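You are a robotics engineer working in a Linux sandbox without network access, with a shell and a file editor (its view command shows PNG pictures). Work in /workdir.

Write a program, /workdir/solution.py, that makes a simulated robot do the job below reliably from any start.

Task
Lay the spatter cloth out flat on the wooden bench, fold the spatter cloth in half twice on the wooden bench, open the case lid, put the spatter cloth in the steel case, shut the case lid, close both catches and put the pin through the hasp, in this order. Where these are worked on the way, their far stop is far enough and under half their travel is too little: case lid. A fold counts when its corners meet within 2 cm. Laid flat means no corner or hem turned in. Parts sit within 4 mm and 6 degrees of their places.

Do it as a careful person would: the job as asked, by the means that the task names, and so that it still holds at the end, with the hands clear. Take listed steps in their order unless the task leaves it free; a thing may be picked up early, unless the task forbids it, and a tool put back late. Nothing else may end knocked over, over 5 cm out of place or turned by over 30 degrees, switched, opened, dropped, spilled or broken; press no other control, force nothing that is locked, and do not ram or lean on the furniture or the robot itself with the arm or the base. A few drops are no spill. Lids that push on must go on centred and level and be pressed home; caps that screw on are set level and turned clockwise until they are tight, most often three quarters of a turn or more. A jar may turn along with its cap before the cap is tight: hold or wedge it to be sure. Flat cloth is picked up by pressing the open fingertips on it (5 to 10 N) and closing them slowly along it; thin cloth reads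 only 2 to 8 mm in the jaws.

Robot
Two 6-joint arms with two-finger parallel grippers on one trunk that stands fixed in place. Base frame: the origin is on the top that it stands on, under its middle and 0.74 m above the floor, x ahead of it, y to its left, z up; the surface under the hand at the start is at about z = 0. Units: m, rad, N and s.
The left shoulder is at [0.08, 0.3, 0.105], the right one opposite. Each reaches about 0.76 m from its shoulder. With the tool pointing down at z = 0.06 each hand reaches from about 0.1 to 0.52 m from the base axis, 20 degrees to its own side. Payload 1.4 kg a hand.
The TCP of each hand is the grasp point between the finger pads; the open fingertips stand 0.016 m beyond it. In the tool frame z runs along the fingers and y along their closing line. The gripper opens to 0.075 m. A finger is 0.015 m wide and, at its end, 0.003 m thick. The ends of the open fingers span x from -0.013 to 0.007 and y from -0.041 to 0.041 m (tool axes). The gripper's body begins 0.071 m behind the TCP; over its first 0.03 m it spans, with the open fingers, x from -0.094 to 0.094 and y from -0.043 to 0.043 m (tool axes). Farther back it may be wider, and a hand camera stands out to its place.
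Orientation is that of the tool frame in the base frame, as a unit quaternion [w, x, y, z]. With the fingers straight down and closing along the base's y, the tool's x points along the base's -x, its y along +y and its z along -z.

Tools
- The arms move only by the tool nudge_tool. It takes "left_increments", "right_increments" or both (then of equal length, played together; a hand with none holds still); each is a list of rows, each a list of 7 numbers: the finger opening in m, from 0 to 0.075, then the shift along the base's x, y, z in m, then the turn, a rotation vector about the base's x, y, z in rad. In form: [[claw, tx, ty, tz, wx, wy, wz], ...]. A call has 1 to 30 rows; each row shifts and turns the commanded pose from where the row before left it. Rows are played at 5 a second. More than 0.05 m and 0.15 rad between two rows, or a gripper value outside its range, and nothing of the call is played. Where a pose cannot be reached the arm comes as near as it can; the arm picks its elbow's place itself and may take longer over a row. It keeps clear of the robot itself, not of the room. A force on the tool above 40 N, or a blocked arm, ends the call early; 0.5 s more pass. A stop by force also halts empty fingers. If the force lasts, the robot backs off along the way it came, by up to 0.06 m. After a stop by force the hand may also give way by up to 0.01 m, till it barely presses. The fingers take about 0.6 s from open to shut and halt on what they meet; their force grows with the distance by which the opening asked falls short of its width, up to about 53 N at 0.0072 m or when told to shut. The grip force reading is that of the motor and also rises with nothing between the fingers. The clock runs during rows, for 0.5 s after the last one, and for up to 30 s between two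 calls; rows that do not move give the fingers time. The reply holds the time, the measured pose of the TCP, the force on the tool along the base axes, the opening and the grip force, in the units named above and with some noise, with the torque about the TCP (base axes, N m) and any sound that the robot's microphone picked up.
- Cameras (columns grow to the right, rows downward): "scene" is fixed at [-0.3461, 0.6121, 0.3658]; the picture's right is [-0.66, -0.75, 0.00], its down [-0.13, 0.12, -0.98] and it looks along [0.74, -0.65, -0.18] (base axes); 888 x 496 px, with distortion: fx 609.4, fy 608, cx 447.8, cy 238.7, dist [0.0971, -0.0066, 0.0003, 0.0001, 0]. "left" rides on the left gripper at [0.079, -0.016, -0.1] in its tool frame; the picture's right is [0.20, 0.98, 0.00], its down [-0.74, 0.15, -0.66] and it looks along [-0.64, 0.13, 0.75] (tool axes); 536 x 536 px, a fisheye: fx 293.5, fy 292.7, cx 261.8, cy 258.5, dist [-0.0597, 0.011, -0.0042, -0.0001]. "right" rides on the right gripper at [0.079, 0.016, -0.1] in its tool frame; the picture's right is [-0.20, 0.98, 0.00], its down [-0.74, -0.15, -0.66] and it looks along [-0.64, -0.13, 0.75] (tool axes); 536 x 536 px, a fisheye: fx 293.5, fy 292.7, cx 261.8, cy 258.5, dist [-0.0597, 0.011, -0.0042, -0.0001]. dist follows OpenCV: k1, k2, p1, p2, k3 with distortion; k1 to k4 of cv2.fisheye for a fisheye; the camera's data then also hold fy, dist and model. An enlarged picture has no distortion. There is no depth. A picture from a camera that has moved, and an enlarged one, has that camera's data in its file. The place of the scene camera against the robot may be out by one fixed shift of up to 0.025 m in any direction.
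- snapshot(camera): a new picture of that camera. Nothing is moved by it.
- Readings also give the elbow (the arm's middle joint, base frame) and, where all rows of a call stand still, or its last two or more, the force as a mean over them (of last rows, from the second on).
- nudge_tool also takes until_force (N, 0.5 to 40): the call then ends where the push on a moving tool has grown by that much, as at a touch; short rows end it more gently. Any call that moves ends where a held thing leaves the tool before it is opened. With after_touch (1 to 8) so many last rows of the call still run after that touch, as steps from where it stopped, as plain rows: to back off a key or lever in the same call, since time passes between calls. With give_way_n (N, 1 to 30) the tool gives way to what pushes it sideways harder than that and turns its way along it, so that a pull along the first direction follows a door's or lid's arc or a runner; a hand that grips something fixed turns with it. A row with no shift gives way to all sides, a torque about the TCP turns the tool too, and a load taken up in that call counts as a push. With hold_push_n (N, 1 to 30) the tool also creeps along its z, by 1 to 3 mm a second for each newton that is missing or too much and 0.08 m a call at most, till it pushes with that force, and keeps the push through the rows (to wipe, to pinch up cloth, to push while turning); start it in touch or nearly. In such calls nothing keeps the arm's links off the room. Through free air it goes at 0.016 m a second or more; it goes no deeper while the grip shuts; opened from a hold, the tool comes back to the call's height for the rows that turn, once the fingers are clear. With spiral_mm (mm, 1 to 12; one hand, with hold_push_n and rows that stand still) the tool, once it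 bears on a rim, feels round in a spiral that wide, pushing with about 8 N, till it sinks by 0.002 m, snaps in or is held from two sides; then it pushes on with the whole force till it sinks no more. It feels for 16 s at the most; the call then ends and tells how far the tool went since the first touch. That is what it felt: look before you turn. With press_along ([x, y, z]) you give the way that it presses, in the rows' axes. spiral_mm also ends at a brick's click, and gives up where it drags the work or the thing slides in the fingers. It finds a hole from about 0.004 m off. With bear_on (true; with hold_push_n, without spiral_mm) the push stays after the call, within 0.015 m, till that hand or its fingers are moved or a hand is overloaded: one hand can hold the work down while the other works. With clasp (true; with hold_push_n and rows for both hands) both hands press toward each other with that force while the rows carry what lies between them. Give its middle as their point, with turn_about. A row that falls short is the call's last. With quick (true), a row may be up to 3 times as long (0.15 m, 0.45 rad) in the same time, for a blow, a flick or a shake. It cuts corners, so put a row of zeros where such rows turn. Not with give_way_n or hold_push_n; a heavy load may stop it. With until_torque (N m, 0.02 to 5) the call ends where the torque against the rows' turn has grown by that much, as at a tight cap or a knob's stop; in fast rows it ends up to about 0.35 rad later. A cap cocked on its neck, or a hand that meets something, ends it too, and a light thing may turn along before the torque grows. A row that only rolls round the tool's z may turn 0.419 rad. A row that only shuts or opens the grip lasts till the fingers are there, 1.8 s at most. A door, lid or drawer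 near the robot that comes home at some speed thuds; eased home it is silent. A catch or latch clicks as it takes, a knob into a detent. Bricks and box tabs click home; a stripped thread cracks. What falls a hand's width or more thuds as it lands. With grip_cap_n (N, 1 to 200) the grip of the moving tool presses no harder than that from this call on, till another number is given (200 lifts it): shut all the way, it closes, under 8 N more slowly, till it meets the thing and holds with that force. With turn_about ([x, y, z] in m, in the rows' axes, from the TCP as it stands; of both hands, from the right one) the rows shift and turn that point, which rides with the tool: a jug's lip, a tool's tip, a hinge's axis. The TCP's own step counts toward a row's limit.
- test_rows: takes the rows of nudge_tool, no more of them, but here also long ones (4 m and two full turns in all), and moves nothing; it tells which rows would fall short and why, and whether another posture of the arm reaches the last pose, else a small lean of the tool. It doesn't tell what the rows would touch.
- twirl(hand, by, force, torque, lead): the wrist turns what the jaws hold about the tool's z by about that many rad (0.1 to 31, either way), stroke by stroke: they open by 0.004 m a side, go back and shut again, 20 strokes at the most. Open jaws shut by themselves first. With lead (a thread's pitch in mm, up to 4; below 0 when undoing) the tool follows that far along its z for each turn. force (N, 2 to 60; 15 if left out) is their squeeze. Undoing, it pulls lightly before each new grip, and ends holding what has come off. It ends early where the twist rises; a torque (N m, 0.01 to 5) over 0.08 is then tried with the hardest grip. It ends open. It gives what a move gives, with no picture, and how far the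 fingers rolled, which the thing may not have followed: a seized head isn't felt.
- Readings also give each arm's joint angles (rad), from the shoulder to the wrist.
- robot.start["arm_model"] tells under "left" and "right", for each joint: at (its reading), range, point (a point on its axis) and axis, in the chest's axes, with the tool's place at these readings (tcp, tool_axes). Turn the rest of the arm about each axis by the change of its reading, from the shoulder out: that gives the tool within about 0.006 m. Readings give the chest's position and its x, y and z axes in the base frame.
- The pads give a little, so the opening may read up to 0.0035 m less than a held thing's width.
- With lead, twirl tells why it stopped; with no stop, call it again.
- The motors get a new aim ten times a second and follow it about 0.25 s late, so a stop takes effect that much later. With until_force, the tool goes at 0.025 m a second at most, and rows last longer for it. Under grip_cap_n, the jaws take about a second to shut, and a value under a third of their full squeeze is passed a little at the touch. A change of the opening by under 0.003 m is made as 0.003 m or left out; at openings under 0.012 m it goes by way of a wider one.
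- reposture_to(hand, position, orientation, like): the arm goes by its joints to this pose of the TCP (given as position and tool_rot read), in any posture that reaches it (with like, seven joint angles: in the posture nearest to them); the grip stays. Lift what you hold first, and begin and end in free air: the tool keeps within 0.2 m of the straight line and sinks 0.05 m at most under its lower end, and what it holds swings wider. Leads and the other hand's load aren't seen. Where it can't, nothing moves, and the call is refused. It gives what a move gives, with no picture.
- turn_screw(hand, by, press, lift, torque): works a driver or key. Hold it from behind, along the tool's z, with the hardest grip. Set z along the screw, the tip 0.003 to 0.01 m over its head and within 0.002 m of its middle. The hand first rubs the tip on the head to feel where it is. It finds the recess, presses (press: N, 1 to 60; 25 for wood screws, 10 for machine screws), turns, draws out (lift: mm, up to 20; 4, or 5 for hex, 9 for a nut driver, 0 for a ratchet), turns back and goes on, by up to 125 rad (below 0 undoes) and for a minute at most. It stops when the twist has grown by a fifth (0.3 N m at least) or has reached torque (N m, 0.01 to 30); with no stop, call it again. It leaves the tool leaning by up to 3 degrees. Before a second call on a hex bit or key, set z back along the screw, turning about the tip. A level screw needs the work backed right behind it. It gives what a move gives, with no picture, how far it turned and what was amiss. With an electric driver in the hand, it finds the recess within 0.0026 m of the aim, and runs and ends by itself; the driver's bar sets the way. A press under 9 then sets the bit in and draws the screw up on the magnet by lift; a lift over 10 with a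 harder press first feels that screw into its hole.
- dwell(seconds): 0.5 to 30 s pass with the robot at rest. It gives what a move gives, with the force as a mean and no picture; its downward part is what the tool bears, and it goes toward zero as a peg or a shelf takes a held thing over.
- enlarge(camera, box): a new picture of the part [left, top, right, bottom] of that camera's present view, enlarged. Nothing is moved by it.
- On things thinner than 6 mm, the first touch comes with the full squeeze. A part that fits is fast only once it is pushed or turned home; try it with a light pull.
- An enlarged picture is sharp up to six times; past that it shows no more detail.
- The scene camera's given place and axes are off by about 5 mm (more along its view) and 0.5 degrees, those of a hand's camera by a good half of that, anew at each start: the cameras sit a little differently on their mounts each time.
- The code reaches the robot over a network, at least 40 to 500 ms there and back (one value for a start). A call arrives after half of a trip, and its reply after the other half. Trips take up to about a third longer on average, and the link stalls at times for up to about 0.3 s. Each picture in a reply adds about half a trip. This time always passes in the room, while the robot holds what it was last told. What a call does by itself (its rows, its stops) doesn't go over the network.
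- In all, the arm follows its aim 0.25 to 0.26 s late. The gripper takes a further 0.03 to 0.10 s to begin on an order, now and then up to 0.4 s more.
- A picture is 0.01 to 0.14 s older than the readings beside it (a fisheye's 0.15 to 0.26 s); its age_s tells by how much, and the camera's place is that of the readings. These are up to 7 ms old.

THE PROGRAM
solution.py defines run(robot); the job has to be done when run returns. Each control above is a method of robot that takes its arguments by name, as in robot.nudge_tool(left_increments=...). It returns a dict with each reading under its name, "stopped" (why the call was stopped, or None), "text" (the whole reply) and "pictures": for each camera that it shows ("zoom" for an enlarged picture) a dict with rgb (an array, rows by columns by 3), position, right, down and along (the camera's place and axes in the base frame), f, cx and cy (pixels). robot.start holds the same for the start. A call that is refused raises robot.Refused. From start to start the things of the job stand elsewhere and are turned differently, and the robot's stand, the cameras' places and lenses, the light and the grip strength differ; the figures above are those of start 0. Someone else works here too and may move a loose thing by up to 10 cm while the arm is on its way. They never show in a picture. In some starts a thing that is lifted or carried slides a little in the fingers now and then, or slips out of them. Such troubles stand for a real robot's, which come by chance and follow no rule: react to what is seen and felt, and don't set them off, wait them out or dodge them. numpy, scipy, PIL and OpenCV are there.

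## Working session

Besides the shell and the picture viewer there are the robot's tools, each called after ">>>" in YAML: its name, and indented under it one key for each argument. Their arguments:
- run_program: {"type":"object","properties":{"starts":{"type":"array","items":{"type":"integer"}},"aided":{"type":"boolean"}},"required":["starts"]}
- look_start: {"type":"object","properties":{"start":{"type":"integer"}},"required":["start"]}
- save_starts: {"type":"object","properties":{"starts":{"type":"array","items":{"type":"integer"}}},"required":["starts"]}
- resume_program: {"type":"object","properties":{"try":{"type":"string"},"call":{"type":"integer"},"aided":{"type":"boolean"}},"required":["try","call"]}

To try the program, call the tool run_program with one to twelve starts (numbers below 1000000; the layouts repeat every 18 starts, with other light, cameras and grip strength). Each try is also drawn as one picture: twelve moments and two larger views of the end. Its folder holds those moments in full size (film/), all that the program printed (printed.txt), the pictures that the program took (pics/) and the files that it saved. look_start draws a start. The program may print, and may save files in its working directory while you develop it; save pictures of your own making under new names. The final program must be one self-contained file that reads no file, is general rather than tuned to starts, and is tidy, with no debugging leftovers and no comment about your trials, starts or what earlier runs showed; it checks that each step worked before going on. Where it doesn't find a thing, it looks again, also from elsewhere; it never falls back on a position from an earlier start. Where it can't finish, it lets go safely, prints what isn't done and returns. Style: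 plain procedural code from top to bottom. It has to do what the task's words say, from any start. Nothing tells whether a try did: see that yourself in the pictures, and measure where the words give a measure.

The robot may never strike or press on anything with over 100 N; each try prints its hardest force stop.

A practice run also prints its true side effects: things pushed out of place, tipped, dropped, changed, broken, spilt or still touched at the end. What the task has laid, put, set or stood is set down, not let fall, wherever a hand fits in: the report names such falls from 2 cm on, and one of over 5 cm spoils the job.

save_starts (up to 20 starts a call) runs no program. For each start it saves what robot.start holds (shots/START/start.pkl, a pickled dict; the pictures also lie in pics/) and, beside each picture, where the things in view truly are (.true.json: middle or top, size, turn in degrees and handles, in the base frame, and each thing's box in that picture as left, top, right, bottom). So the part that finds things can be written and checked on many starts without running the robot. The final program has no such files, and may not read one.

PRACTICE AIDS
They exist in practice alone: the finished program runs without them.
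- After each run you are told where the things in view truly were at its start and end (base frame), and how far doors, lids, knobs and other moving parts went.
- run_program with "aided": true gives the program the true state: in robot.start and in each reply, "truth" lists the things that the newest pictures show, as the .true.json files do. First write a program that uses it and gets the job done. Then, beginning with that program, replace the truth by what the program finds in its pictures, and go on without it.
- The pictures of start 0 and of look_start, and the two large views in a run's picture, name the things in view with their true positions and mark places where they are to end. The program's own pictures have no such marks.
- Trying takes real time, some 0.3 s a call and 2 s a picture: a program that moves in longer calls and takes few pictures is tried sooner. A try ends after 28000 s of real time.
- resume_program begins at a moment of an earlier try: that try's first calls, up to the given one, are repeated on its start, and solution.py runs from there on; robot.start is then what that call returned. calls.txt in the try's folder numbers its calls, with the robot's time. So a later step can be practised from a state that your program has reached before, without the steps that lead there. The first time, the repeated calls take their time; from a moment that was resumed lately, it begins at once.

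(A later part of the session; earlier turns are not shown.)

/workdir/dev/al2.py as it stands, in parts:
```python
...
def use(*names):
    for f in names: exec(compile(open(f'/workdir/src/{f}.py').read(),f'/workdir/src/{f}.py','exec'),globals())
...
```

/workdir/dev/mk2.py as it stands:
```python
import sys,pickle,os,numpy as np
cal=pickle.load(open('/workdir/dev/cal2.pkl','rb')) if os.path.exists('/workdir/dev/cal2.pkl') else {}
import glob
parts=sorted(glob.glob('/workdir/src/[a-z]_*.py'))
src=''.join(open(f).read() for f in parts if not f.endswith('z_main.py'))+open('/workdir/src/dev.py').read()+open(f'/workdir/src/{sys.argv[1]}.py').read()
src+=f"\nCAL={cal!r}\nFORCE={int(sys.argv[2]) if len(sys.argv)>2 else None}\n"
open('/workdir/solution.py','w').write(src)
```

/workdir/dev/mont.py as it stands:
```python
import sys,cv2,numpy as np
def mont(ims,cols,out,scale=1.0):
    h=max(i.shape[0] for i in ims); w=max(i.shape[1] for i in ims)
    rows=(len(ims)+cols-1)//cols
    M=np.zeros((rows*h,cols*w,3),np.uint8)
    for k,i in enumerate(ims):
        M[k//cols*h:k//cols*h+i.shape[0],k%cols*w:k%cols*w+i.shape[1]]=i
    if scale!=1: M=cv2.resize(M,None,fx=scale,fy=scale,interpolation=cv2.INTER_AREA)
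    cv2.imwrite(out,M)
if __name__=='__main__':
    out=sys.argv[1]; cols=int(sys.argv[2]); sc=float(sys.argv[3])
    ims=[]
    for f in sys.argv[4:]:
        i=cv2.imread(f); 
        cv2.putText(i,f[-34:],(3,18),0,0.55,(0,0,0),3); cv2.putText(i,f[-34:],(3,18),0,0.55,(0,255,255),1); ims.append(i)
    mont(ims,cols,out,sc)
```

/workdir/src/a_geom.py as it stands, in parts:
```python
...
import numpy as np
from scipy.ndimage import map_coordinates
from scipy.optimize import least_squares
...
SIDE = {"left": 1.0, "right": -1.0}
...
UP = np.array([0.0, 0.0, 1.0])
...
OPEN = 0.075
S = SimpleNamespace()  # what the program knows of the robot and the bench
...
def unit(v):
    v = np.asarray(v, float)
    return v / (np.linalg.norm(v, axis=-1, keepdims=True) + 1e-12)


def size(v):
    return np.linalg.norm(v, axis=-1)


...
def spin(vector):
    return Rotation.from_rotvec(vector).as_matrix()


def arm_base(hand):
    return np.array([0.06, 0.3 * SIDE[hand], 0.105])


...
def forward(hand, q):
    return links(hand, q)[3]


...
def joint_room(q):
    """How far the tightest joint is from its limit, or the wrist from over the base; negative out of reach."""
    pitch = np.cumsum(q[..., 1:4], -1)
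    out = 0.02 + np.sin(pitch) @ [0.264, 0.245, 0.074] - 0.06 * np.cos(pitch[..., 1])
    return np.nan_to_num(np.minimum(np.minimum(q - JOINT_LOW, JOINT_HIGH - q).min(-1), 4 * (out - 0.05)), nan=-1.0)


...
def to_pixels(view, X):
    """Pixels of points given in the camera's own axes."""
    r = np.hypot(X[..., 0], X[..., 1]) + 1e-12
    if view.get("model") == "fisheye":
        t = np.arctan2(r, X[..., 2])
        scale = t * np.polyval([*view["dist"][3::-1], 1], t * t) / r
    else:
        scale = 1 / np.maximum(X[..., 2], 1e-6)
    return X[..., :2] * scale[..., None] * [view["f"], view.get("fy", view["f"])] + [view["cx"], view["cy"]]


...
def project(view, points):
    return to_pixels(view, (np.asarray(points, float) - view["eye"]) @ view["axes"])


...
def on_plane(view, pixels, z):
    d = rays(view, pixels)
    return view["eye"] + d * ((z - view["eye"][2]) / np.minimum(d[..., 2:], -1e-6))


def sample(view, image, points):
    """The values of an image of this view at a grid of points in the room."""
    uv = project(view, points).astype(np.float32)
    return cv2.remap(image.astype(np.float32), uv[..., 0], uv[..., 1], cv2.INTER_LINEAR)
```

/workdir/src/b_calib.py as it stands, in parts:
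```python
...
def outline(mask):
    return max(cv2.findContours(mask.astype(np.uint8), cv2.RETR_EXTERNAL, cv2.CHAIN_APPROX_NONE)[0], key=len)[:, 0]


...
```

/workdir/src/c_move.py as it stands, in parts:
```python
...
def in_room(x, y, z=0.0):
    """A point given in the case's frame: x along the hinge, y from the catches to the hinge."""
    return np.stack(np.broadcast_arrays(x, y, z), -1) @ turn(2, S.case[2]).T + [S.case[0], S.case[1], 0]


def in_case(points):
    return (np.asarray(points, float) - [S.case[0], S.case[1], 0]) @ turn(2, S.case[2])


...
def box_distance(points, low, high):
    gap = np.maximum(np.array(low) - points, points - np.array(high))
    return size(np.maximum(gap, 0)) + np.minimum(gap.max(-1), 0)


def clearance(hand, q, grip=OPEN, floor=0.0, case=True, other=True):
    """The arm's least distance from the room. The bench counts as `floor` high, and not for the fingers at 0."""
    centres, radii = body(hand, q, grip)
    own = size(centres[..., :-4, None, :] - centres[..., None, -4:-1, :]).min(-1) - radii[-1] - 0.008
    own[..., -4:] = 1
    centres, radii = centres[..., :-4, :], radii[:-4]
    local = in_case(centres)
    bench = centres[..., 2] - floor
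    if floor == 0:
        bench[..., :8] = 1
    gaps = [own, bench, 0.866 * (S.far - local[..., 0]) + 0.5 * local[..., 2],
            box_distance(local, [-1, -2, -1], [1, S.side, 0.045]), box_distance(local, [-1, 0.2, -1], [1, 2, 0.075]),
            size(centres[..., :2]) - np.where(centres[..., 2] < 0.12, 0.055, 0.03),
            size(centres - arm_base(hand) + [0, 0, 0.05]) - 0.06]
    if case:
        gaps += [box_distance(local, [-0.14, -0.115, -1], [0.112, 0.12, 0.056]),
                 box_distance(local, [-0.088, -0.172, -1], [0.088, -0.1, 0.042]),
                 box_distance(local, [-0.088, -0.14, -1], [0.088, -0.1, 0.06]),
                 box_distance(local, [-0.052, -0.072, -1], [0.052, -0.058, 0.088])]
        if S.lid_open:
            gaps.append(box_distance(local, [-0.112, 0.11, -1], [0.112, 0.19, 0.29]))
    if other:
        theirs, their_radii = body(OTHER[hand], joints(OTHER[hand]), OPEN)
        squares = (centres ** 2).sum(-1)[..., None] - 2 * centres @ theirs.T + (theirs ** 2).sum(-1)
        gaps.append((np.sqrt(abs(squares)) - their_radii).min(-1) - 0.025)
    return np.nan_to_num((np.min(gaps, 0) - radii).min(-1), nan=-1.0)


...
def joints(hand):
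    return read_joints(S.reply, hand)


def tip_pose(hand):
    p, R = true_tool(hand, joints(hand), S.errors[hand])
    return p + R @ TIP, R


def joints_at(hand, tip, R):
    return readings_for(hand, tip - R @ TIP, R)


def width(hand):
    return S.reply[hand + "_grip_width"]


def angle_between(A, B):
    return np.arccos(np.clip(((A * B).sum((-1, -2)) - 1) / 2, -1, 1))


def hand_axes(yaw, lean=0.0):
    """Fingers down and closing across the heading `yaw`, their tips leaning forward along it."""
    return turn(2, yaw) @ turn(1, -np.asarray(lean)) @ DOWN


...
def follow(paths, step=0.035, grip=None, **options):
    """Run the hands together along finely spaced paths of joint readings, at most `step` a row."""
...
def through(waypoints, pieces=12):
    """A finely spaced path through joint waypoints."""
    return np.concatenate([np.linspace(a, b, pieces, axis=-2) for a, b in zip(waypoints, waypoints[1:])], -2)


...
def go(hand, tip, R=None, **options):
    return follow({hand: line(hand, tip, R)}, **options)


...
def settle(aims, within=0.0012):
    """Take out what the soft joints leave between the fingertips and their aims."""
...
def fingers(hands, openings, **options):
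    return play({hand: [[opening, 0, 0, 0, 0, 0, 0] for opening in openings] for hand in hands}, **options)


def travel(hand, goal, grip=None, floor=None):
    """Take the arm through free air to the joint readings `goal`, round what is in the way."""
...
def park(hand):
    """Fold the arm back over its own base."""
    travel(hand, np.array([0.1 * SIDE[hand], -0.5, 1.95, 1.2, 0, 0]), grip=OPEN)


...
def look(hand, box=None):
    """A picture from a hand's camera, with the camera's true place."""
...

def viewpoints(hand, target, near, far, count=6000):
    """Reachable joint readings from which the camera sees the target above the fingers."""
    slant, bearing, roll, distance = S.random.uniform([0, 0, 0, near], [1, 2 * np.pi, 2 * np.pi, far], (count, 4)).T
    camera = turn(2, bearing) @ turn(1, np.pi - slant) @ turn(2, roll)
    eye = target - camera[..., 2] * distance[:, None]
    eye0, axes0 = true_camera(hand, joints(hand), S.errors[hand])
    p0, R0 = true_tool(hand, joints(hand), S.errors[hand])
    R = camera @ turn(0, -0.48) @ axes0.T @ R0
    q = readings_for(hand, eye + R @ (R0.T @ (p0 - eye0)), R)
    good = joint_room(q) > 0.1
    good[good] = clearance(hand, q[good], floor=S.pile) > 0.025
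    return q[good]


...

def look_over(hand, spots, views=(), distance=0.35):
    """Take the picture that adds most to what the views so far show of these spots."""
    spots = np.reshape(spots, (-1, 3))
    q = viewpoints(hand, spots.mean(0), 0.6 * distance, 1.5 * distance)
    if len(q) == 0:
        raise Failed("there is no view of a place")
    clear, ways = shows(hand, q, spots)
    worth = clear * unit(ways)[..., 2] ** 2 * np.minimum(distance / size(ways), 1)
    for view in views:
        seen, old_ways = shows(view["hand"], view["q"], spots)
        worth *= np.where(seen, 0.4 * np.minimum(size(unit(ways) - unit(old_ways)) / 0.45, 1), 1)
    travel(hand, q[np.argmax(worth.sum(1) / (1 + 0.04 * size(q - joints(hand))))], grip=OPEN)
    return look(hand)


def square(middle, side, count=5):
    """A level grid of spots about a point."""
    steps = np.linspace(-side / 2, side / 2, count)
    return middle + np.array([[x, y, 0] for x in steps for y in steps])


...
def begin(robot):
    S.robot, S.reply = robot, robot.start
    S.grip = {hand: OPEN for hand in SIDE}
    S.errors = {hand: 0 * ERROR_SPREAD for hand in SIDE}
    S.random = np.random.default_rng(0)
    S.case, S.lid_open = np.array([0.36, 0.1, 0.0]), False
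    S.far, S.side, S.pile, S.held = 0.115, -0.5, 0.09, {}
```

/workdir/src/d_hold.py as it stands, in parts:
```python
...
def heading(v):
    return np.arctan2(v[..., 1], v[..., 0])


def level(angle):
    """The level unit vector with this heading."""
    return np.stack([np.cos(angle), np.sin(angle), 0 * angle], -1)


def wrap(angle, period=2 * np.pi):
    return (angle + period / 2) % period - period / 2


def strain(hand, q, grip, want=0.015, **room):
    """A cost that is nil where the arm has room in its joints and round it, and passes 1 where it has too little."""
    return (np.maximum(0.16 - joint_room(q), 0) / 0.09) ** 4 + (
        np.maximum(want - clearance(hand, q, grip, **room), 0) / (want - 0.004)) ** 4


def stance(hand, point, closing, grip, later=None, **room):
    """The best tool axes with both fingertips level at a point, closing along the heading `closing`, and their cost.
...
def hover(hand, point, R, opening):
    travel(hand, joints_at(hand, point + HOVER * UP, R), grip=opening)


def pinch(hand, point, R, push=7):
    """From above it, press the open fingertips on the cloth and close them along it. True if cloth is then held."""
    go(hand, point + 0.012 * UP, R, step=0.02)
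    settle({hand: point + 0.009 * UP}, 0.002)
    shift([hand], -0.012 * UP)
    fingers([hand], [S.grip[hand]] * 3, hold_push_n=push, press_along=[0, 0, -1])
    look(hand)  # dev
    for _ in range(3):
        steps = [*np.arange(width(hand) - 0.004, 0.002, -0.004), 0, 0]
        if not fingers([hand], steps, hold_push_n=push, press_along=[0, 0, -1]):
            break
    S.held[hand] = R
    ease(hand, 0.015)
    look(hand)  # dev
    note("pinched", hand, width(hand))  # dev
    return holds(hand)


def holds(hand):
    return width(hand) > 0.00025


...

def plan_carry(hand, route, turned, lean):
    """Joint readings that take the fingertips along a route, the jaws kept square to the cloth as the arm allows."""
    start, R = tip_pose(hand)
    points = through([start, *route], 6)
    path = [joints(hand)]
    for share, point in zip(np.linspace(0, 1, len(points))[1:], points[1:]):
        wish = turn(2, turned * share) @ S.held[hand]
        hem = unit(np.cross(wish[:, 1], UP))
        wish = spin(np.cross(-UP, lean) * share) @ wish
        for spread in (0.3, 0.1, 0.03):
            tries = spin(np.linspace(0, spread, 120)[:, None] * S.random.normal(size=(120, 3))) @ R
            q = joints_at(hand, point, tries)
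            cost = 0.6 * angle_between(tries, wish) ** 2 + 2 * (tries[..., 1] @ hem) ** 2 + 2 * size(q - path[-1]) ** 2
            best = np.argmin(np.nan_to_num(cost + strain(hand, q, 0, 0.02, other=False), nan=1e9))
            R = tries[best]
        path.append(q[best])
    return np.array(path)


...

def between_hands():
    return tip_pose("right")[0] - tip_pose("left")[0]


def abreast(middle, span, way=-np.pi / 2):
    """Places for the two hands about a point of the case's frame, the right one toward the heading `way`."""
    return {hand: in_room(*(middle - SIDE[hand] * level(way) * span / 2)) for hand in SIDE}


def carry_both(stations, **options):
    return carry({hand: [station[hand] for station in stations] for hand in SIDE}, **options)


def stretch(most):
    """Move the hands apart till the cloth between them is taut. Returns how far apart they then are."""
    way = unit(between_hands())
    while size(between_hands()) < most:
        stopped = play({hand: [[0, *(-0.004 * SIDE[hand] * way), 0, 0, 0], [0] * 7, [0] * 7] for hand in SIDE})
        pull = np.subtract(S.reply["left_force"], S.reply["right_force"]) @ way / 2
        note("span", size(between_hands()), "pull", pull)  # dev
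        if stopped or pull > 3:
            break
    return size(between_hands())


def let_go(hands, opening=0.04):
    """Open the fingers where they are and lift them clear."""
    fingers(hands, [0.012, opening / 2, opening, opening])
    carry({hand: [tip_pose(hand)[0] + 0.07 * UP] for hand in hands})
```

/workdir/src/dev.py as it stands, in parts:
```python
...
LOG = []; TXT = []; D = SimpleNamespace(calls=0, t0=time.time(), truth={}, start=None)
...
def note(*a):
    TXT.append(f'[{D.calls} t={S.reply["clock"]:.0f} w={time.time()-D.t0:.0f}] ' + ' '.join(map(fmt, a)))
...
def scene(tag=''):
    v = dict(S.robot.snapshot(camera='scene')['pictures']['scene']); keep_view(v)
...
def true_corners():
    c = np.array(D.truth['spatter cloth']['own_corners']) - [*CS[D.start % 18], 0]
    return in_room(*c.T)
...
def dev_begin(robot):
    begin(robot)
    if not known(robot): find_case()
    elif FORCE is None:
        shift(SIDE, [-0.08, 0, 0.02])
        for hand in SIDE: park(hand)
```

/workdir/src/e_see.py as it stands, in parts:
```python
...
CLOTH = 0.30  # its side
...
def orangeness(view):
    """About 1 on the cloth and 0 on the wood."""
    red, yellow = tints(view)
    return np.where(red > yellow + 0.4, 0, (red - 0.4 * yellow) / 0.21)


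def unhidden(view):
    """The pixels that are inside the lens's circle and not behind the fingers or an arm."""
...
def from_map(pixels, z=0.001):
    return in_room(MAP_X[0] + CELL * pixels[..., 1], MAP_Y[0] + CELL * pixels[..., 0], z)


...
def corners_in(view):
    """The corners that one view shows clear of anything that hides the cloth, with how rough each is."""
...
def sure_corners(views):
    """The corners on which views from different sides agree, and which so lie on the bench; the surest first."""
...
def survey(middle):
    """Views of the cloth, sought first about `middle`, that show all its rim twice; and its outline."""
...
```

```bash
cd /workdir
python3 - <<'E'
s=open('src/a_geom.py').read()
s=s.replace("        t = np.arctan2(r, X[..., 2])\n","        t = np.minimum(np.arctan2(r, X[..., 2]), 1.5)\n")
open('src/a_geom.py','w').write(s)
s=open('src/c_move.py').read()
s=s.replace('''def viewpoints(hand, target, near, far, count=6000):
    """Reachable joint readings from which the camera sees the target above the fingers."""
    slant, bearing, roll, distance = S.random.uniform([0, 0, 0, near], [1, 2 * np.pi, 2 * np.pi, far], (count, 4)).T
''','''def viewpoints(hand, target, near, far, count=6000, slants=(0, 1)):
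    """Reachable joint readings from which the camera sees the target above the fingers."""
    slant, bearing, roll, distance = S.random.uniform([slants[0], 0, 0, near], [slants[1], 7, 7, far], (count, 4)).T
''')
s=s.replace('''def look_over(hand, spots, views=(), distance=0.35):
    """Take the picture that adds most to what the views so far show of these spots."""
    spots = np.reshape(spots, (-1, 3))
    q = viewpoints(hand, spots.mean(0), 0.6 * distance, 1.5 * distance)
''','''def look_over(hand, spots, views=(), distance=0.35, from_side=False):
    """Take the picture that adds most to what the views so far show of these spots."""
    spots = np.reshape(spots, (-1, 3))
    q = viewpoints(hand, spots.mean(0), 0.6 * distance, 1.5 * distance, 8000, (1.2, 1.7) if from_side else (0, 1))
''')
s=s.replace("worth = clear * unit(ways)[..., 2] ** 2 * np","worth = clear * abs(from_side - unit(ways)[..., 2] ** 2) * np")
open('src/c_move.py','w').write(s)
s=open('src/d_hold.py').read()
s=s.replace("    S.held[hand] = R\n","    S.held[hand] = heading(R[:, 1]) - np.pi / 2\n")
a=s.index("def plan_carry"); b=s.index("def between_hands")
s=s[:a]+'''def plan_carry(hand, route, lean):
    """Joint readings that take the fingertips along a route, the jaws kept square to the cloth as the arm allows."""
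    start, R = tip_pose(hand)
    points = through([start, *route], 6)
    turning = Rotation.from_matrix(spin(np.cross(-UP, lean)) @ hand_axes(S.held[hand]) @ R.T).as_rotvec()
    wishes = spin(np.linspace(0, 1, len(points))[:, None] * turning) @ R
    path = [joints(hand)]
    for point, wish in zip(points[1:], wishes[1:]):
        hem = np.cross(wish[:, 1], UP)
        for spread in (0.4, 0.12, 0.03):
            tries = spin(np.linspace(0, spread, 120)[:, None] * S.random.normal(size=(120, 3))) @ R
            q = joints_at(hand, point, tries)
            cost = 0.6 * angle_between(tries, wish) ** 2 + 2 * (tries[..., 1] @ hem) ** 2 + size(q - path[-1]) ** 2
            best = np.argmin(np.nan_to_num(cost + strain(hand, q, 0, 0.02, other=False), nan=1e9))
            R = tries[best]
        path.append(q[best])
    return np.array(path)


def carry(routes, lean=(0, 0, 0), step=0.02, **options):
    """Take the hands along their routes, turning them to the headings in S.held and tipping them toward `lean`."""
    paths = {hand: plan_carry(hand, route, lean) for hand, route in routes.items()}
    for hand, path in paths.items():  # dev
        note("carry", hand, "room", joint_room(path).min(), "clear", clearance(hand, path, 0, other=False).min(), "jump", abs(np.diff(path, axis=0)).max(), "z", forward(hand, path[-1])[1][:, 2].round(2), "y", forward(hand, path[-1])[1][:, 1].round(2))  # dev
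    return follow({hand: through(path, 4) for hand, path in paths.items()}, step, **options)


'''+s[b:]
s=s.replace('''def abreast(middle, span, way=-np.pi / 2):
    """Places for the two hands about a point of the case's frame, the right one toward the heading `way`."""
    return {hand: in_room(*(middle - SIDE[hand] * level(way) * span / 2)) for hand in SIDE}
''','''def abreast(x, y, z, span):
    """Places for the two hands side by side about a point of the case's frame."""
    return {hand: in_room(x, y + SIDE[hand] * span / 2, z) for hand in SIDE}
''')
s=s.replace('''    carry({hand: [tip_pose(hand)[0] + 0.07 * UP] for hand in hands})''','''    carry({hand: [tip_pose(hand)[0] + 0.07 * UP + in_room(outward, 0) - in_room(0, 0)] for hand in hands})''')
s=s.replace("def let_go(hands, opening=0.04):","def let_go(hands, opening=0.04, outward=0.0):")
open('src/d_hold.py','w').write(s)
s=open('src/e_see.py').read()
s+='''

def lowest_tip(views, under):
    """The middle of the lowest few centimetres of the cloth that hangs under a point, or None."""
    across = np.arange(-0.16, 0.161, 0.004)
    cells = np.stack(np.meshgrid(under[0] + across, under[1] + across, np.arange(0.1, under[2] - 0.1, 0.004)), -1)
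    cells = cells.reshape(len(across) ** 2, -1, 3)
    seen = np.array([sample(view, unhidden(view), cells) > 0.99 for view in views])
    orange = np.array([sample(view, cv2.dilate(orangeness(view), np.ones((3, 3))), cells) > 0.5 for view in views])
    solid = ((seen.sum(0) > 1) & (orange | ~seen).all(0)).reshape(len(across), len(across), -1)
    parts, count = label(solid, np.ones((3, 3, 3)))
    if count == 0:
        return None
    cloth = cells.reshape(-1, 3)[parts.ravel() == 1 + np.argmax(np.bincount(parts.ravel())[1:])]
    lowest = cloth[np.argmin(cloth[:, 2])]
    tip = cloth[(cloth[:, 2] < lowest[2] + 0.022) & (size(cloth - lowest) < 0.035)]
    return np.r_[tip[:, :2].mean(0), lowest[2] + 0.018]
'''
open('src/e_see.py','w').write(s)
s=open('src/a_geom.py').read()
s=s.replace("from scipy.ndimage import map_coordinates","from scipy.ndimage import label, map_coordinates")
open('src/a_geom.py','w').write(s)
E
cat > src/f_flat.py <<'E'


# ---------------------------------------------------------------- laying the cloth flat

INSET, GAP = 0.018, 0.012  # the fingers' way in from the side, and the outer finger's distance from the hem
LANE = -0.342  # the middle line of the free bench, in the case's frame


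def out_from_robot(x):
    """The case frame's x for a place so far ahead of the robot."""
    return x - S.case[0]


def far_edge():
    return min(S.far - 0.015, out_from_robot(0.46))


def grip_at(hand, corner, offset, inward, opening, final):
    """How to pinch beside a corner, closing along `inward`, which is later to be turned to the heading `final`."""
    turned = wrap(final - heading(inward))
    later = abreast(out_from_robot(0.3), LANE, 0, CLOTH)[hand], turned
    R, cost = stance(hand, corner["point"] + offset, heading(inward), opening, later)
    return dict(hand=hand, corner=corner, offset=offset, R=R, cost=cost, opening=opening, turned=turned)


def hem_grip(hand, corner, edge, bite):
    """One finger `bite` inside one of a corner's two hems, the other on the bench; that hem is to face the robot."""
    along, across = corner["edges"][edge]["along"], corner["edges"][1 - edge]["along"]
    return grip_at(hand, corner, INSET * along + (bite - GAP) / 2 * across, across, bite + GAP, S.case[2])


def take_corner(grip):
    """Pinch up a corner, after a last look from just above it. True if it is then held."""
    hand, corner = grip["hand"], grip["corner"]
    point = corner["point"]
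    note("take_corner", hand, in_case(point), "doubt", corner["doubt"], "cost", grip["cost"], "lean", np.arccos(-grip["R"][2, 2]), "opening", grip["opening"], "turn", grip["turned"])  # dev
    for _ in range(2):
        hover(hand, point + grip["offset"], grip["R"], grip["opening"])
        view = look(hand)
        alike = [c for c in corners_in(view) if size(c["point"] - point) < 0.025 and c["inward"] @ corner["inward"] > 0.85]
        note("again", [c["point"] - point for c in alike])  # dev
        inside = square(point + 0.016 * corner["inward"], 0.008, 3)[None]
        if alike:
            point = min(alike, key=lambda c: size(c["point"] - point))["point"]
        elif (sample(view, unhidden(view) * (orangeness(view) < 0.3), inside) > 0.5).mean() > 0.5:
            return False
        if pinch(hand, point + grip["offset"], grip["R"]):
            S.held[hand] += grip["turned"]
            return True
        let_go([hand])
    return False


def put_down():
    """Lower whatever the hands still hold to the free bench and let go of it."""
    for hand in SIDE:
        if S.grip[hand] == 0 and not holds(hand):
            fingers([hand], [OPEN] * 2)
    hands = [hand for hand in SIDE if S.grip[hand] == 0]
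    if hands and max(tip_pose(hand)[0][2] for hand in hands) > 0.07:
        places = abreast(far_edge() - 0.14, LANE, 0.04, 0.2)
        carry({hand: [places[hand] + (0.1, 0, 0.2), places[hand]] for hand in hands})
    if hands:
        let_go(hands)


def both_hold():
    return holds("left") and holds("right")


def take_any(views, mask):
    """With the right hand take the surest corner, or failing that some point of the rim."""
    rim = from_map(cv2.convexHull(outline(mask))[:, 0])
    middle = from_map(np.argwhere(mask).mean(0)[::-1])
    corners = sure_corners(views)[:4] + [dict(point=p, inward=unit(middle - p), doubt=6) for p in S.random.permutation(rim)[:6]]
    grips = [grip_at("right", c, 0.009 * c["inward"], c["inward"], 0.042, S.case[2] + np.pi / 2) for c in corners]
    grip = min(grips, key=lambda g: g["cost"] + g["corner"]["doubt"] + 0.4 * abs(g["turned"]) + S.random.normal(0, 0.2))
    return grip["cost"] < 3 and take_corner(grip)


def take_lowest():
    """Hang the cloth from the right hand. Its lowest point is then a corner: take that with the left."""
    top = in_room(out_from_robot(0.4), -0.28, 0.58)
    start = tip_pose("right")[0]
    carry({"right": [start + 0.1 * UP, (start + top) / 2, top]}, 1.6 * unit((top - arm_base("right")) * [1, 1, 0]), 0.03)
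    scene()  # dev
    for _ in range(3):
        if not holds("right"):
            return False
        top, views = tip_pose("right")[0], []
        spots = [top + [x, y, -z] for z in (0.27, 0.35, 0.43) for x in (-0.06, 0.06) for y in (-0.06, 0.06)]
        for _ in range(2):
            views.append(look_over("left", spots, views, 0.42, from_side=True))
        tip = lowest_tip(views, top)
        note("lowest", *(() if tip is None else (in_case(tip), tip - top)))  # dev
        if tip is None:
            continue
        yaw, lean = (a.ravel() for a in np.meshgrid(np.arange(-1.6, -0.3, 0.1), np.arange(1.2, 1.9, 0.1)))
        tries = hand_axes(yaw, lean)
        cost = (lean - 1.7) ** 2 + 0.3 * (yaw + 1) ** 2
        for gap in (0.012, -0.09):
            cost = cost + strain("left", joints_at("left", tip + gap * tries[..., 2], tries), OPEN)
        R = tries[np.argmin(cost)]
        travel("left", joints_at("left", tip - 0.09 * R[:, 2], R))
        closer = lowest_tip([*views, look("left")], top)
        tip = tip if closer is None else closer
        note("lowest", in_case(tip), "cost", cost.min(), R[:, 2])  # dev
        go("left", tip + 0.014 * R[:, 2], R, step=0.015)
        settle({"left": tip + 0.014 * R[:, 2]}, 0.003)
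        look("left")  # dev
        fingers(["left"], [0.05, 0.03, 0.01, 0, 0, 0])
        look("left")  # dev
        note("in air", width("left"))  # dev
        if holds("left"):
            S.held["left"] = S.case[2] - np.pi / 2
            return True
        fingers(["left"], [OPEN] * 3)
        go("left", tip - 0.1 * R[:, 2], R)
    return False


def draw_down(first, last, y, hang, span):
    """Set the hanging cloth's lower edge on the bench at x = first, and draw the rest down toward x = last."""
    run = abs(last - first)
    path = [(0, hang + 0.03), (0, hang), (0.035, hang - 0.02)]
    path += [(gone, hang + 0.04 - gone) for gone in (0.15, 0.24) if gone < run - 0.03]
    path.append((run, max(hang + 0.025 - run, 0.012)))
    carry_both([abreast(first + np.sign(last - first) * gone, y, z, span) for gone, z in path])


def lay_triangle():
    """Stretch the cloth between the hands and lay it away from the robot, so that a third corner lies out in front."""
    carry_both([abreast(out_from_robot(0.37), LANE - 0.02, 0.3, 0.26)], step=0.03)
    if not both_hold():
        return False
    span = stretch(0.36, 0.012)
    scene()  # dev
    first = out_from_robot(0.27)
    last = min(first + 0.16, far_edge() - 0.01)
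    draw_down(first, last, LANE + 0.14 - span / 2, 0.19, span)
    carry_both([abreast(last, LANE + 0.14 - span / 2, 0.025, span - 0.01)])
    return both_hold()


def take_tip():
    """With the left hand still on its corner, take the next corner along one of its hems."""
    let_go(["right"])
    views, spots = [], square(in_room(out_from_robot(0.24), LANE - 0.02), 0.18)
    for _ in range(3):
        views.append(look_over("right", spots, views, 0.28))
        for corner in sure_corners(views):
            way = tip_pose("left")[0] - corner["point"]
            straight = corner["edges"][1]["along"] @ unit(way)
            note("tip?", in_case(corner["point"]), corner["doubt"], size(way), straight)  # dev
            if corner["doubt"] < 3.5 and straight > 0.9 and 0.18 < size(way) < CLOTH + 0.01:
                grip = hem_grip("right", corner, 1, 0.038)
                return grip["cost"] < 3 and take_corner(grip)
    return False


def hang_by_hem(x, hang):
    """Lift the hem that both hands hold and stretch it. Returns their distance, or None if one has lost it."""
    half = {hand: (tip_pose(hand)[0] + place) / 2 for hand, place in abreast(x, LANE, hang + 0.035, 0.22).items()}
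    carry_both([half, abreast(x, LANE, hang + 0.035, 0.24)], step=0.025)
    if not both_hold():
        return None
    span = stretch(0.275, 0.008)
    settle(abreast(x, LANE, hang + 0.035, span), 0.005)
    scene()  # dev
    return span if both_hold() else None


def lay_hem_out():
    """Lay the hanging cloth away from the robot as far as there is room, so that its free hem lies out in front."""
    first, last = out_from_robot(0.29), min(out_from_robot(0.46), far_edge() - 0.01)
    span = hang_by_hem(first + 0.06, CLOTH - 0.025)
    if span:
        draw_down(first, last, LANE, CLOTH - 0.025, span)
        carry_both([abreast(last - 0.02, LANE, 0.05, span - 0.02)])


def lay_sheet(bite):
    """Lay the hanging cloth toward the robot at its full length."""
    hang = CLOTH - bite
    span = hang_by_hem(far_edge() - 0.02, hang)
    if span:
        draw_down(far_edge(), far_edge() - hang - 0.012, LANE, hang, span)
        look("left"); look("right")  # dev
        fingers(SIDE, [0.012, 0.025, 0.04, 0.04])
        look("left"); look("right")  # dev
        let_go(SIDE)


def near_hem(corners, bite):
    """Grips on the two ends of a straight, whole hem that faces the robot, or None."""
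    for left in corners:
        for right in corners:
            way = right["point"] - left["point"]
            straight = min(left["edges"][0]["along"] @ unit(way), -right["edges"][1]["along"] @ unit(way))
            if (CLOTH - 0.05 < size(way) < CLOTH + 0.012 and straight > 0.9 and max(left["rough"], right["rough"]) < 0.05
                    and abs(wrap(S.case[2] - np.pi / 2 - heading(way))) < 1):
                grips = hem_grip("right", right, 1, bite), hem_grip("left", left, 0, bite)
                note("  pair", in_case(left["point"]), in_case(right["point"]), [g["cost"] for g in grips])  # dev
                if max(grip["cost"] for grip in grips) < 3:
                    return grips
    return None
E
python3 - <<'E'
s=open('/workdir/src/d_hold.py').read()
s=s.replace("def stretch(most):","def stretch(most, step):").replace("-0.004 * SIDE[hand] * way","-step / 2 * SIDE[hand] * way")
open('/workdir/src/d_hold.py','w').write(s)
E
cat > src/x7.py <<'E'
def report(tag,views,mask,cs):
    t=true_corners(); T=D.truth['spatter cloth']
    note('STATE',tag,T['lies_open'],T['top_z'],in_case(t).round(3),'area',mask.sum()/9e4,'views',len(views),'last',len(LOG)-1)
    note('  corners',*[(f"c{np.argmin(size(t-c['point']))}" if size(t-c['point']).min()<.008 else 'x',round(float(c['doubt']),1),int(c['rough']*1000)) for c in cs])
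def main(robot):
    dev_begin(robot); bite=(0.038,0.026)[D.start%2]; sheets=0
    for n in range(6):
        park('left'); views,mask=survey(in_room(far_edge()-.15,LANE)); cs=sure_corners(views); report(n,views,mask,cs)
        if sheets or S.reply['clock']>330: break
        grips=near_hem(cs,bite)
        if grips:
            if take_corner(grips[0]) and take_corner(grips[1]): lay_sheet(bite); sheets+=1
        elif take_any(views,mask) and take_lowest() and lay_triangle() and take_tip(): lay_hem_out()
        put_down()
E
sed -n 1,30p dev/fake.py | grep -n "orange\|200,110" ; grep -n "edges\[0\]\|for way in" src/e_see.py
```

```text
30:        im[(abs(on_plane(v,uv,0)[...,:2]-s.C-[-.04,-.35])<[.12,.145]).all(-1)]=[200,110,55]
70:        for way in (1, -1):
```

```bash
cd /workdir; python3 - <<'E'
s=open('dev/fake.py').read()
s=s.replace("""        im[(abs(on_plane(v,uv,0)[...,:2]-s.C-[-.04,-.35])<[.12,.145]).all(-1)]=[200,110,55]
""","""        pr=forward('right',s.q['right'])[0]; pl=forward('left',s.q['left'])[0]; C=np.r_[s.C,0]
        if pr[2]>.45: polys=[pr+np.array([[0,0,0],[.08,0,-.27],[.01,.02,-.39]]),pr+np.array([[0,0,0],[-.03,.07,-.27],[.01,.02,-.39]])]
        elif s.g['left']==0 and s.g['right']>0 and pl[2]<.1: polys=[np.array([pl*[1,1,0],pl*[1,1,0]+[0,-.38,0],pl*[1,1,0]+[-.2,-.19,0]])]; s.stage=1
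        elif getattr(s,'stage',0): polys=[np.array([[x,C[1]+y,0] for x,y in ((.28,-.192),(.28,-.492),(.41,-.492),(.41,-.192))])]
        else: polys=[C+np.array([[x,y,0] for x,y in ((.05,-.38),(-.02,-.2),(-.15,-.26),(-.1,-.44))])]
        for P in polys: cv2.fillPoly(im,[(project(v,through([*P,P[0]],20))*16).astype(np.int32)],[200,110,55],shift=4)
""")
open('dev/fake.py','w').write(s)
E
python3 dev/mk2.py x7 17; cat > /tmp/f.sh <<'E'
cd /workdir; for n in "${@:2}"; do python3 dev/mk2.py $1 $n; python3 dev/fake.py $n | cut -c1-200 | uniq -c | head -8; grep -v "^\[[^]]*\]    " /tmp/log.txt | grep -vE "view|span|again|corners|pinched" | sed 's/ w=[0-9]*//' | cut -c1-150; done; python3 dev/mk2.py $1
E
bash /tmp/f.sh x7 17
```

```text
      1 17 sim 209 cpu 32 ['[108 t=173 w=25] span 0.2797 pull 0', '[109 t=173 w=26] carry left room 0.1401 clear 0.03903 jump 0.09766 z [-0.03,0.03,-1.0] y [1.0,0.01,-0.03]', '[109 t=173 w=26] carry right roo
[7 t=12] take_corner right [-0.0987,-0.442,0.001] doubt 1.237 cost 0.01577 lean 0.05 opening 0.042 turn 0.4622
[18 t=26] carry right room 0.2567 clear 0.03716 jump 0.1889 z [0.83,0.47,0.29] y [-0.55,0.64,0.54]
[24 t=37] lowest [0.0735,-0.2739,0.214] [-0.0061,0.0061,-0.366]
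[26 t=41] lowest [0.0732,-0.2734,0.214] cost 2.564e-31 [0.5358,-0.8345,0.1288]
[30 t=45] in air 0.002
[30 t=45] carry left room 0.5411 clear 0.05886 jump 0.2454 z [0.18,-0.98,-0.05] y [0.97,0.17,0.19]
[30 t=45] carry right room 0.2933 clear 0.1313 jump 0.2193 z [0.69,0.02,-0.73] y [0.04,1.0,0.07]
[41 t=61] carry left room 0.5516 clear 0.03832 jump 0.1065 z [0.25,-0.35,-0.9] y [0.97,0.04,0.26]
[41 t=61] carry right room 0.1482 clear 0.02671 jump 0.09609 z [0.18,0.02,-0.98] y [-0.05,1.0,0.01]
[42 t=65] carry left room 0.6343 clear 0.02245 jump 0.04269 z [0.19,-0.24,-0.95] y [0.98,0.02,0.19]
[42 t=65] carry right room 0.4563 clear -0.02249 jump 0.1058 z [0.21,-0.0,-0.98] y [-0.07,1.0,-0.02]
[44 t=68] carry right room 0.4821 clear -0.02249 jump 0.05556 z [0.25,-0.02,-0.97] y [-0.05,1.0,-0.03]
[49 t=76] tip? [-0.1157,-0.4111,0.001] 0.9626 0.2907 0.9965
[49 t=76] take_corner right [-0.1157,-0.4111,0.001] doubt 0.9626 cost 0.002238 lean 0 opening 0.05 turn 0.7717
[60 t=91] carry left room 0.1736 clear 0.02245 jump 0.09204 z [0.42,-0.55,-0.72] y [0.88,0.06,0.47]
[60 t=91] carry right room 0.1427 clear 0.02095 jump 0.1351 z [0.61,0.04,-0.79] y [-0.79,-0.01,-0.61]
[67 t=102] carry left room 0.1438 clear 0.1043 jump 0.06368 z [0.3,-0.28,-0.91] y [0.95,0.03,0.31]
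[67 t=102] carry right room 0.1411 clear 0.1073 jump 0.09631 z [0.23,-0.02,-0.97] y [-0.97,-0.05,-0.23]
[68 t=105] carry left room 0.1587 clear 0.03761 jump 0.05348 z [0.07,-0.1,-0.99] y [1.0,0.0,0.07]
[68 t=105] carry right room 0.1774 clear 0.02659 jump 0.05115 z [-0.08,-0.02,-1.0] y [-1.0,-0.04,0.08]
[70 t=109] carry left room 0.1454 clear 0.03761 jump 0.02833 z [0.18,-0.18,-0.97] y [0.98,0.01,0.18]
[70 t=109] carry right room 0.2171 clear 0.02659 jump 0.0361 z [0.06,0.0,-1.0] y [-1.0,-0.04,-0.06]
[80 t=131]   pair [-0.0402,-0.1937,0.001] [-0.0392,-0.4934,0.001] [0.0506,0.0085]
[80 t=131] take_corner right [-0.0392,-0.4934,0.001] doubt 0.621 cost 0.05059 lean 0.05 opening 0.038 turn 0.0057
[91 t=148] take_corner left [-0.0402,-0.1937,0.001] doubt 1.032 cost 0.008472 lean 0 opening 0.038 turn 0.01491
[102 t=163] carry left room 0.1671 clear 0.03656 jump 0.09606 z [0.53,-0.49,-0.69] y [0.82,0.09,0.56]
[102 t=163] carry right room 0.146 clear 0.02156 jump 0.1201 z [0.57,0.08,-0.82] y [-0.82,-0.04,-0.58]
[109 t=173] carry left room 0.1401 clear 0.03903 jump 0.09766 z [-0.03,0.03,-1.0] y [1.0,0.01,-0.03]
[109 t=173] carry right room 0.1401 clear 0.01463 jump 0.1366 z [-0.44,-0.09,-0.9] y [-0.9,-0.02,0.44]
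[116 t=182] carry left room 0.3306 clear 0.03903 jump 0.0381 z [-0.0,-0.1,-1.0] y [1.0,0.01,-0.0]
[116 t=182] carry right room 0.0883 clear 0.003809 jump 0.2999 z [-0.11,-0.21,-0.97] y [-0.96,0.29,0.05]
```

```bash
cd /workdir; cat > /tmp/a.py <<'E'
exec(open('/workdir/dev/al2.py').read()); use('b_calib','c_move','d_hold')
S.errors={h:np.zeros(17) for h in SIDE}; S.far=.12; S.side=-.5; S.lid_open=False; S.case=np.array([.32,.195,0])
for lean in np.arange(0,1.8,.2):
    q=joints_at('left',np.array([.37,-.037,.3]),hand_axes(-1.3,lean)); print(round(lean,1),q,joint_room(q),clearance('left',q,0,other=False))
E
python3 /tmp/a.py
```

```text
0.0 [-0.8699     nan     nan     nan -0.      0.4301] -1.0 -1.0
0.2 [-0.8367     nan     nan     nan  0.0889  0.4553] -1.0 -1.0
0.4 [-0.798      nan     nan     nan  0.1885  0.4681] -1.0 -1.0
0.6 [-0.7543     nan     nan     nan  0.2974  0.4645] -1.0 -1.0
0.8 [-0.7072  0.5241  0.4727  1.4381  0.4124  0.4388] 0.0726679786288047 0.1870502372422243
1.0 [-0.6592  0.1874  1.1281  0.9307  0.5271  0.3831] 0.6053264257224735 0.18925058941976378
1.2 [-0.614   0.0076  1.5052  0.5236  0.6315  0.2884] 0.9044535604304804 0.16121335472031187
1.4 [-0.5762 -0.1064  1.8125  0.0909  0.711   0.1491] 0.8250122918387567 0.13601708865407833
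1.6 [-0.5504 -0.1467  2.0667 -0.3891  0.7492 -0.0272] 0.7867970304778831 0.1164260209737736
```

```bash
cd /workdir; python3 - <<'E'
s=open('src/d_hold.py').read()
s=s.replace("+ size(q - path[-1]) ** 2","+ 0.2 * size(q - path[-1]) ** 2")
open('src/d_hold.py','w').write(s)
s=open('src/c_move.py').read()
s=s.replace("box_distance(local, [-1, -2, -1], [1, S.side, 0.045])","box_distance(local, [-1, -2, -1], [-0.025, S.side, 0.045])")
s=s.replace("S.far, S.side, S.pile, S.held = 0.115, -0.5,","S.far, S.side, S.pile, S.held = 0.12, -0.505,")
open('src/c_move.py','w').write(s)
E
bash /tmp/f.sh x7 7 2 | grep -v take_corner
```

```text
      1 7 sim 211 cpu 37 ['[112 t=178 w=30] span 0.2803 pull 0', '[113 t=178 w=30] carry left room 0.1415 clear 0.04945 jump 0.08171 z [0.01,-0.09,-1.0] y [1.0,0.07,0.0]', '[113 t=178 w=30] carry right room 0
[22 t=35] carry right room 0.41 clear 0.0399 jump 0.1867 z [0.96,0.19,0.21] y [-0.23,0.96,0.15]
[28 t=45] lowest [-0.0296,-0.2653,0.218] [-0.0077,0.0147,-0.362]
[30 t=49] lowest [-0.0305,-0.2609,0.218] cost 2.564e-31 [0.5358,-0.8345,0.1288]
[34 t=53] in air 0.002
[34 t=53] carry left room 0.1528 clear 0.05312 jump 0.4345 z [0.35,-0.77,-0.53] y [0.87,0.06,0.48]
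[34 t=53] carry right room 0.1315 clear 0.1431 jump 0.2538 z [0.62,-0.09,-0.78] y [-0.05,0.99,-0.15]
[45 t=69] carry left room 0.1487 clear 0.01715 jump 0.2769 z [0.36,-0.3,-0.88] y [0.86,-0.27,0.44]
[45 t=69] carry right room 0.06623 clear 0.02716 jump 0.1964 z [0.1,-0.05,-0.99] y [-0.03,1.0,-0.05]
[46 t=74] carry left room 0.1321 clear 0.01342 jump 0.1226 z [0.58,-0.14,-0.8] y [0.79,-0.16,0.59]
[46 t=74] carry right room 0.271 clear 0.02853 jump 0.01981 z [0.03,-0.02,-1.0] y [-0.02,1.0,-0.02]
[48 t=77] carry right room 0.1489 clear 0.02875 jump 0.03549 z [0.11,-0.07,-0.99] y [-0.02,1.0,-0.07]
[53 t=86] tip? [-0.1953,-0.3941,0.001] 1.042 0.2775 0.9957
[64 t=101] carry left room 0.1393 clear 0.01342 jump 0.08694 z [0.43,-0.7,-0.57] y [0.8,0.01,0.6]
[64 t=101] carry right room 0.14 clear 0.05528 jump 0.1596 z [0.55,-0.17,-0.82] y [-0.83,0.04,-0.56]
[71 t=111] carry left room 0.1447 clear 0.06339 jump 0.05803 z [0.39,-0.5,-0.77] y [0.89,-0.01,0.46]
[71 t=111] carry right room 0.1433 clear 0.1036 jump 0.1329 z [0.13,-0.03,-0.99] y [-0.99,0.06,-0.13]
[72 t=115] carry left room 0.1417 clear 0.01574 jump 0.212 z [0.54,-0.23,-0.81] y [0.83,-0.02,0.56]
[72 t=115] carry right room 0.1593 clear 0.04191 jump 0.0547 z [-0.02,0.01,-1.0] y [-1.0,0.06,0.02]
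[74 t=119] carry left room 0.1417 clear 0.01574 jump 0.1443 z [0.39,-0.45,-0.8] y [0.9,-0.01,0.44]
[74 t=119] carry right room 0.1531 clear 0.04191 jump 0.04421 z [0.05,-0.01,-1.0] y [-1.0,0.06,-0.05]
[84 t=139]   pair [-0.1417,-0.1914,0.001] [-0.1409,-0.491,0.001] [0.1482,0.3365]
[106 t=167] carry left room 0.1444 clear 0.01726 jump 0.1354 z [0.47,-0.76,-0.44] y [0.79,0.14,0.6]
[106 t=167] carry right room 0.1404 clear 0.01985 jump 0.1716 z [0.56,-0.19,-0.8] y [0.82,0.04,0.57]
[113 t=178] carry left room 0.1415 clear 0.04945 jump 0.08171 z [0.01,-0.09,-1.0] y [1.0,0.07,0.0]
[113 t=178] carry right room 0.1277 clear 0.01317 jump 0.1575 z [0.01,-0.42,-0.91] y [1.0,0.02,-0.0]
[120 t=187] carry left room 0.1486 clear 0.04945 jump 0.03765 z [0.05,-0.21,-0.98] y [1.0,0.07,0.03]
[120 t=187] carry right room 0.3458 clear 0.01345 jump 0.09773 z [0.01,-0.1,-0.99] y [1.0,0.02,0.01]
      1 2 sim 200 cpu 36 ['[111 t=174 w=28] span 0.2797 pull 0', '[112 t=174 w=28] carry left room 0.1491 clear 0.05259 jump 0.07839 z [-0.05,-0.01,-1.0] y [1.0,0.04,-0.05]', '[112 t=174 w=28] carry right roo
[20 t=32] carry right room 0.4455 clear 0.04402 jump 0.1955 z [0.93,0.3,0.22] y [-0.36,0.85,0.37]
[26 t=42] lowest [0.0663,-0.2708,0.222] [-0.0136,0.0091,-0.358]
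[28 t=44] lowest [0.0662,-0.2705,0.222] cost 2.564e-31 [0.5358,-0.8345,0.1288]
[32 t=49] in air 0.002
[32 t=49] carry left room 0.275 clear 0.06651 jump 0.4794 z [0.34,-0.73,-0.6] y [0.9,0.06,0.43]
[32 t=49] carry right room 0.1375 clear 0.1271 jump 0.2702 z [0.62,-0.07,-0.78] y [0.08,1.0,-0.03]
[43 t=64] carry left room 0.1498 clear 0.03676 jump 0.07548 z [0.19,-0.29,-0.94] y [0.98,0.03,0.19]
[43 t=64] carry right room 0.09367 clear 0.01696 jump 0.1669 z [0.16,-0.02,-0.99] y [0.05,1.0,-0.02]
[44 t=69] carry left room 0.1482 clear 0.0181 jump 0.03406 z [0.17,-0.25,-0.95] y [0.99,0.01,0.17]
[44 t=69] carry right room 0.3767 clear 0.01578 jump 0.09004 z [0.34,-0.01,-0.94] y [0.05,1.0,0.01]
[46 t=72] carry right room 0.3165 clear 0.01598 jump 0.1188 z [0.16,-0.08,-0.98] y [0.05,1.0,-0.08]
[51 t=80] tip? [-0.1126,-0.3926,0.001] 0.6721 0.2794 0.9958
[62 t=93] carry left room 0.1443 clear 0.0181 jump 0.07382 z [0.37,-0.67,-0.64] y [0.88,0.03,0.48]
[62 t=93] carry right room 0.1383 clear 0.02168 jump 0.1486 z [0.58,-0.11,-0.81] y [-0.81,0.04,-0.59]
[69 t=104] carry left room 0.1457 clear 0.1044 jump 0.04403 z [0.3,-0.45,-0.84] y [0.95,0.03,0.32]
[69 t=104] carry right room 0.1419 clear 0.1006 jump 0.1043 z [0.19,-0.05,-0.98] y [-0.98,0.04,-0.19]
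[70 t=108] carry left room 0.1467 clear 0.03688 jump 0.04854 z [0.17,-0.26,-0.95] y [0.99,0.04,0.16]
[70 t=108] carry right room 0.1479 clear 0.03453 jump 0.07695 z [-0.01,-0.01,-1.0] y [-1.0,0.05,0.01]
[72 t=111] carry left room 0.1511 clear 0.03688 jump 0.03584 z [0.23,-0.36,-0.9] y [0.97,0.03,0.24]
[72 t=111] carry right room 0.2268 clear 0.03453 jump 0.0414 z [0.07,-0.02,-1.0] y [-1.0,0.04,-0.07]
[82 t=130]   pair [-0.0419,-0.1929,0.001] [-0.0446,-0.4918,0.001] [0.0871,0.0473]
[105 t=163] carry left room 0.1433 clear 0.02256 jump 0.1263 z [0.38,-0.7,-0.61] y [0.87,0.05,0.49]
[105 t=163] carry right room 0.14 clear 0.02791 jump 0.148 z [0.53,-0.07,-0.84] y [-0.84,0.04,-0.54]
[112 t=174] carry left room 0.1491 clear 0.05259 jump 0.07839 z [-0.05,-0.01,-1.0] y [1.0,0.04,-0.05]
[112 t=174] carry right room 0.1481 clear 0.01556 jump 0.1138 z [-0.27,0.13,-0.95] y [-0.95,0.09,0.29]
[119 t=182] carry left room 0.149 clear 0.05259 jump 0.03892 z [-0.03,-0.1,-0.99] y [1.0,0.04,-0.03]
[119 t=182] carry right room 0.1241 clear 0.01546 jump 0.1441 z [0.07,-0.06,-1.0] y [-0.98,0.17,-0.08]
```

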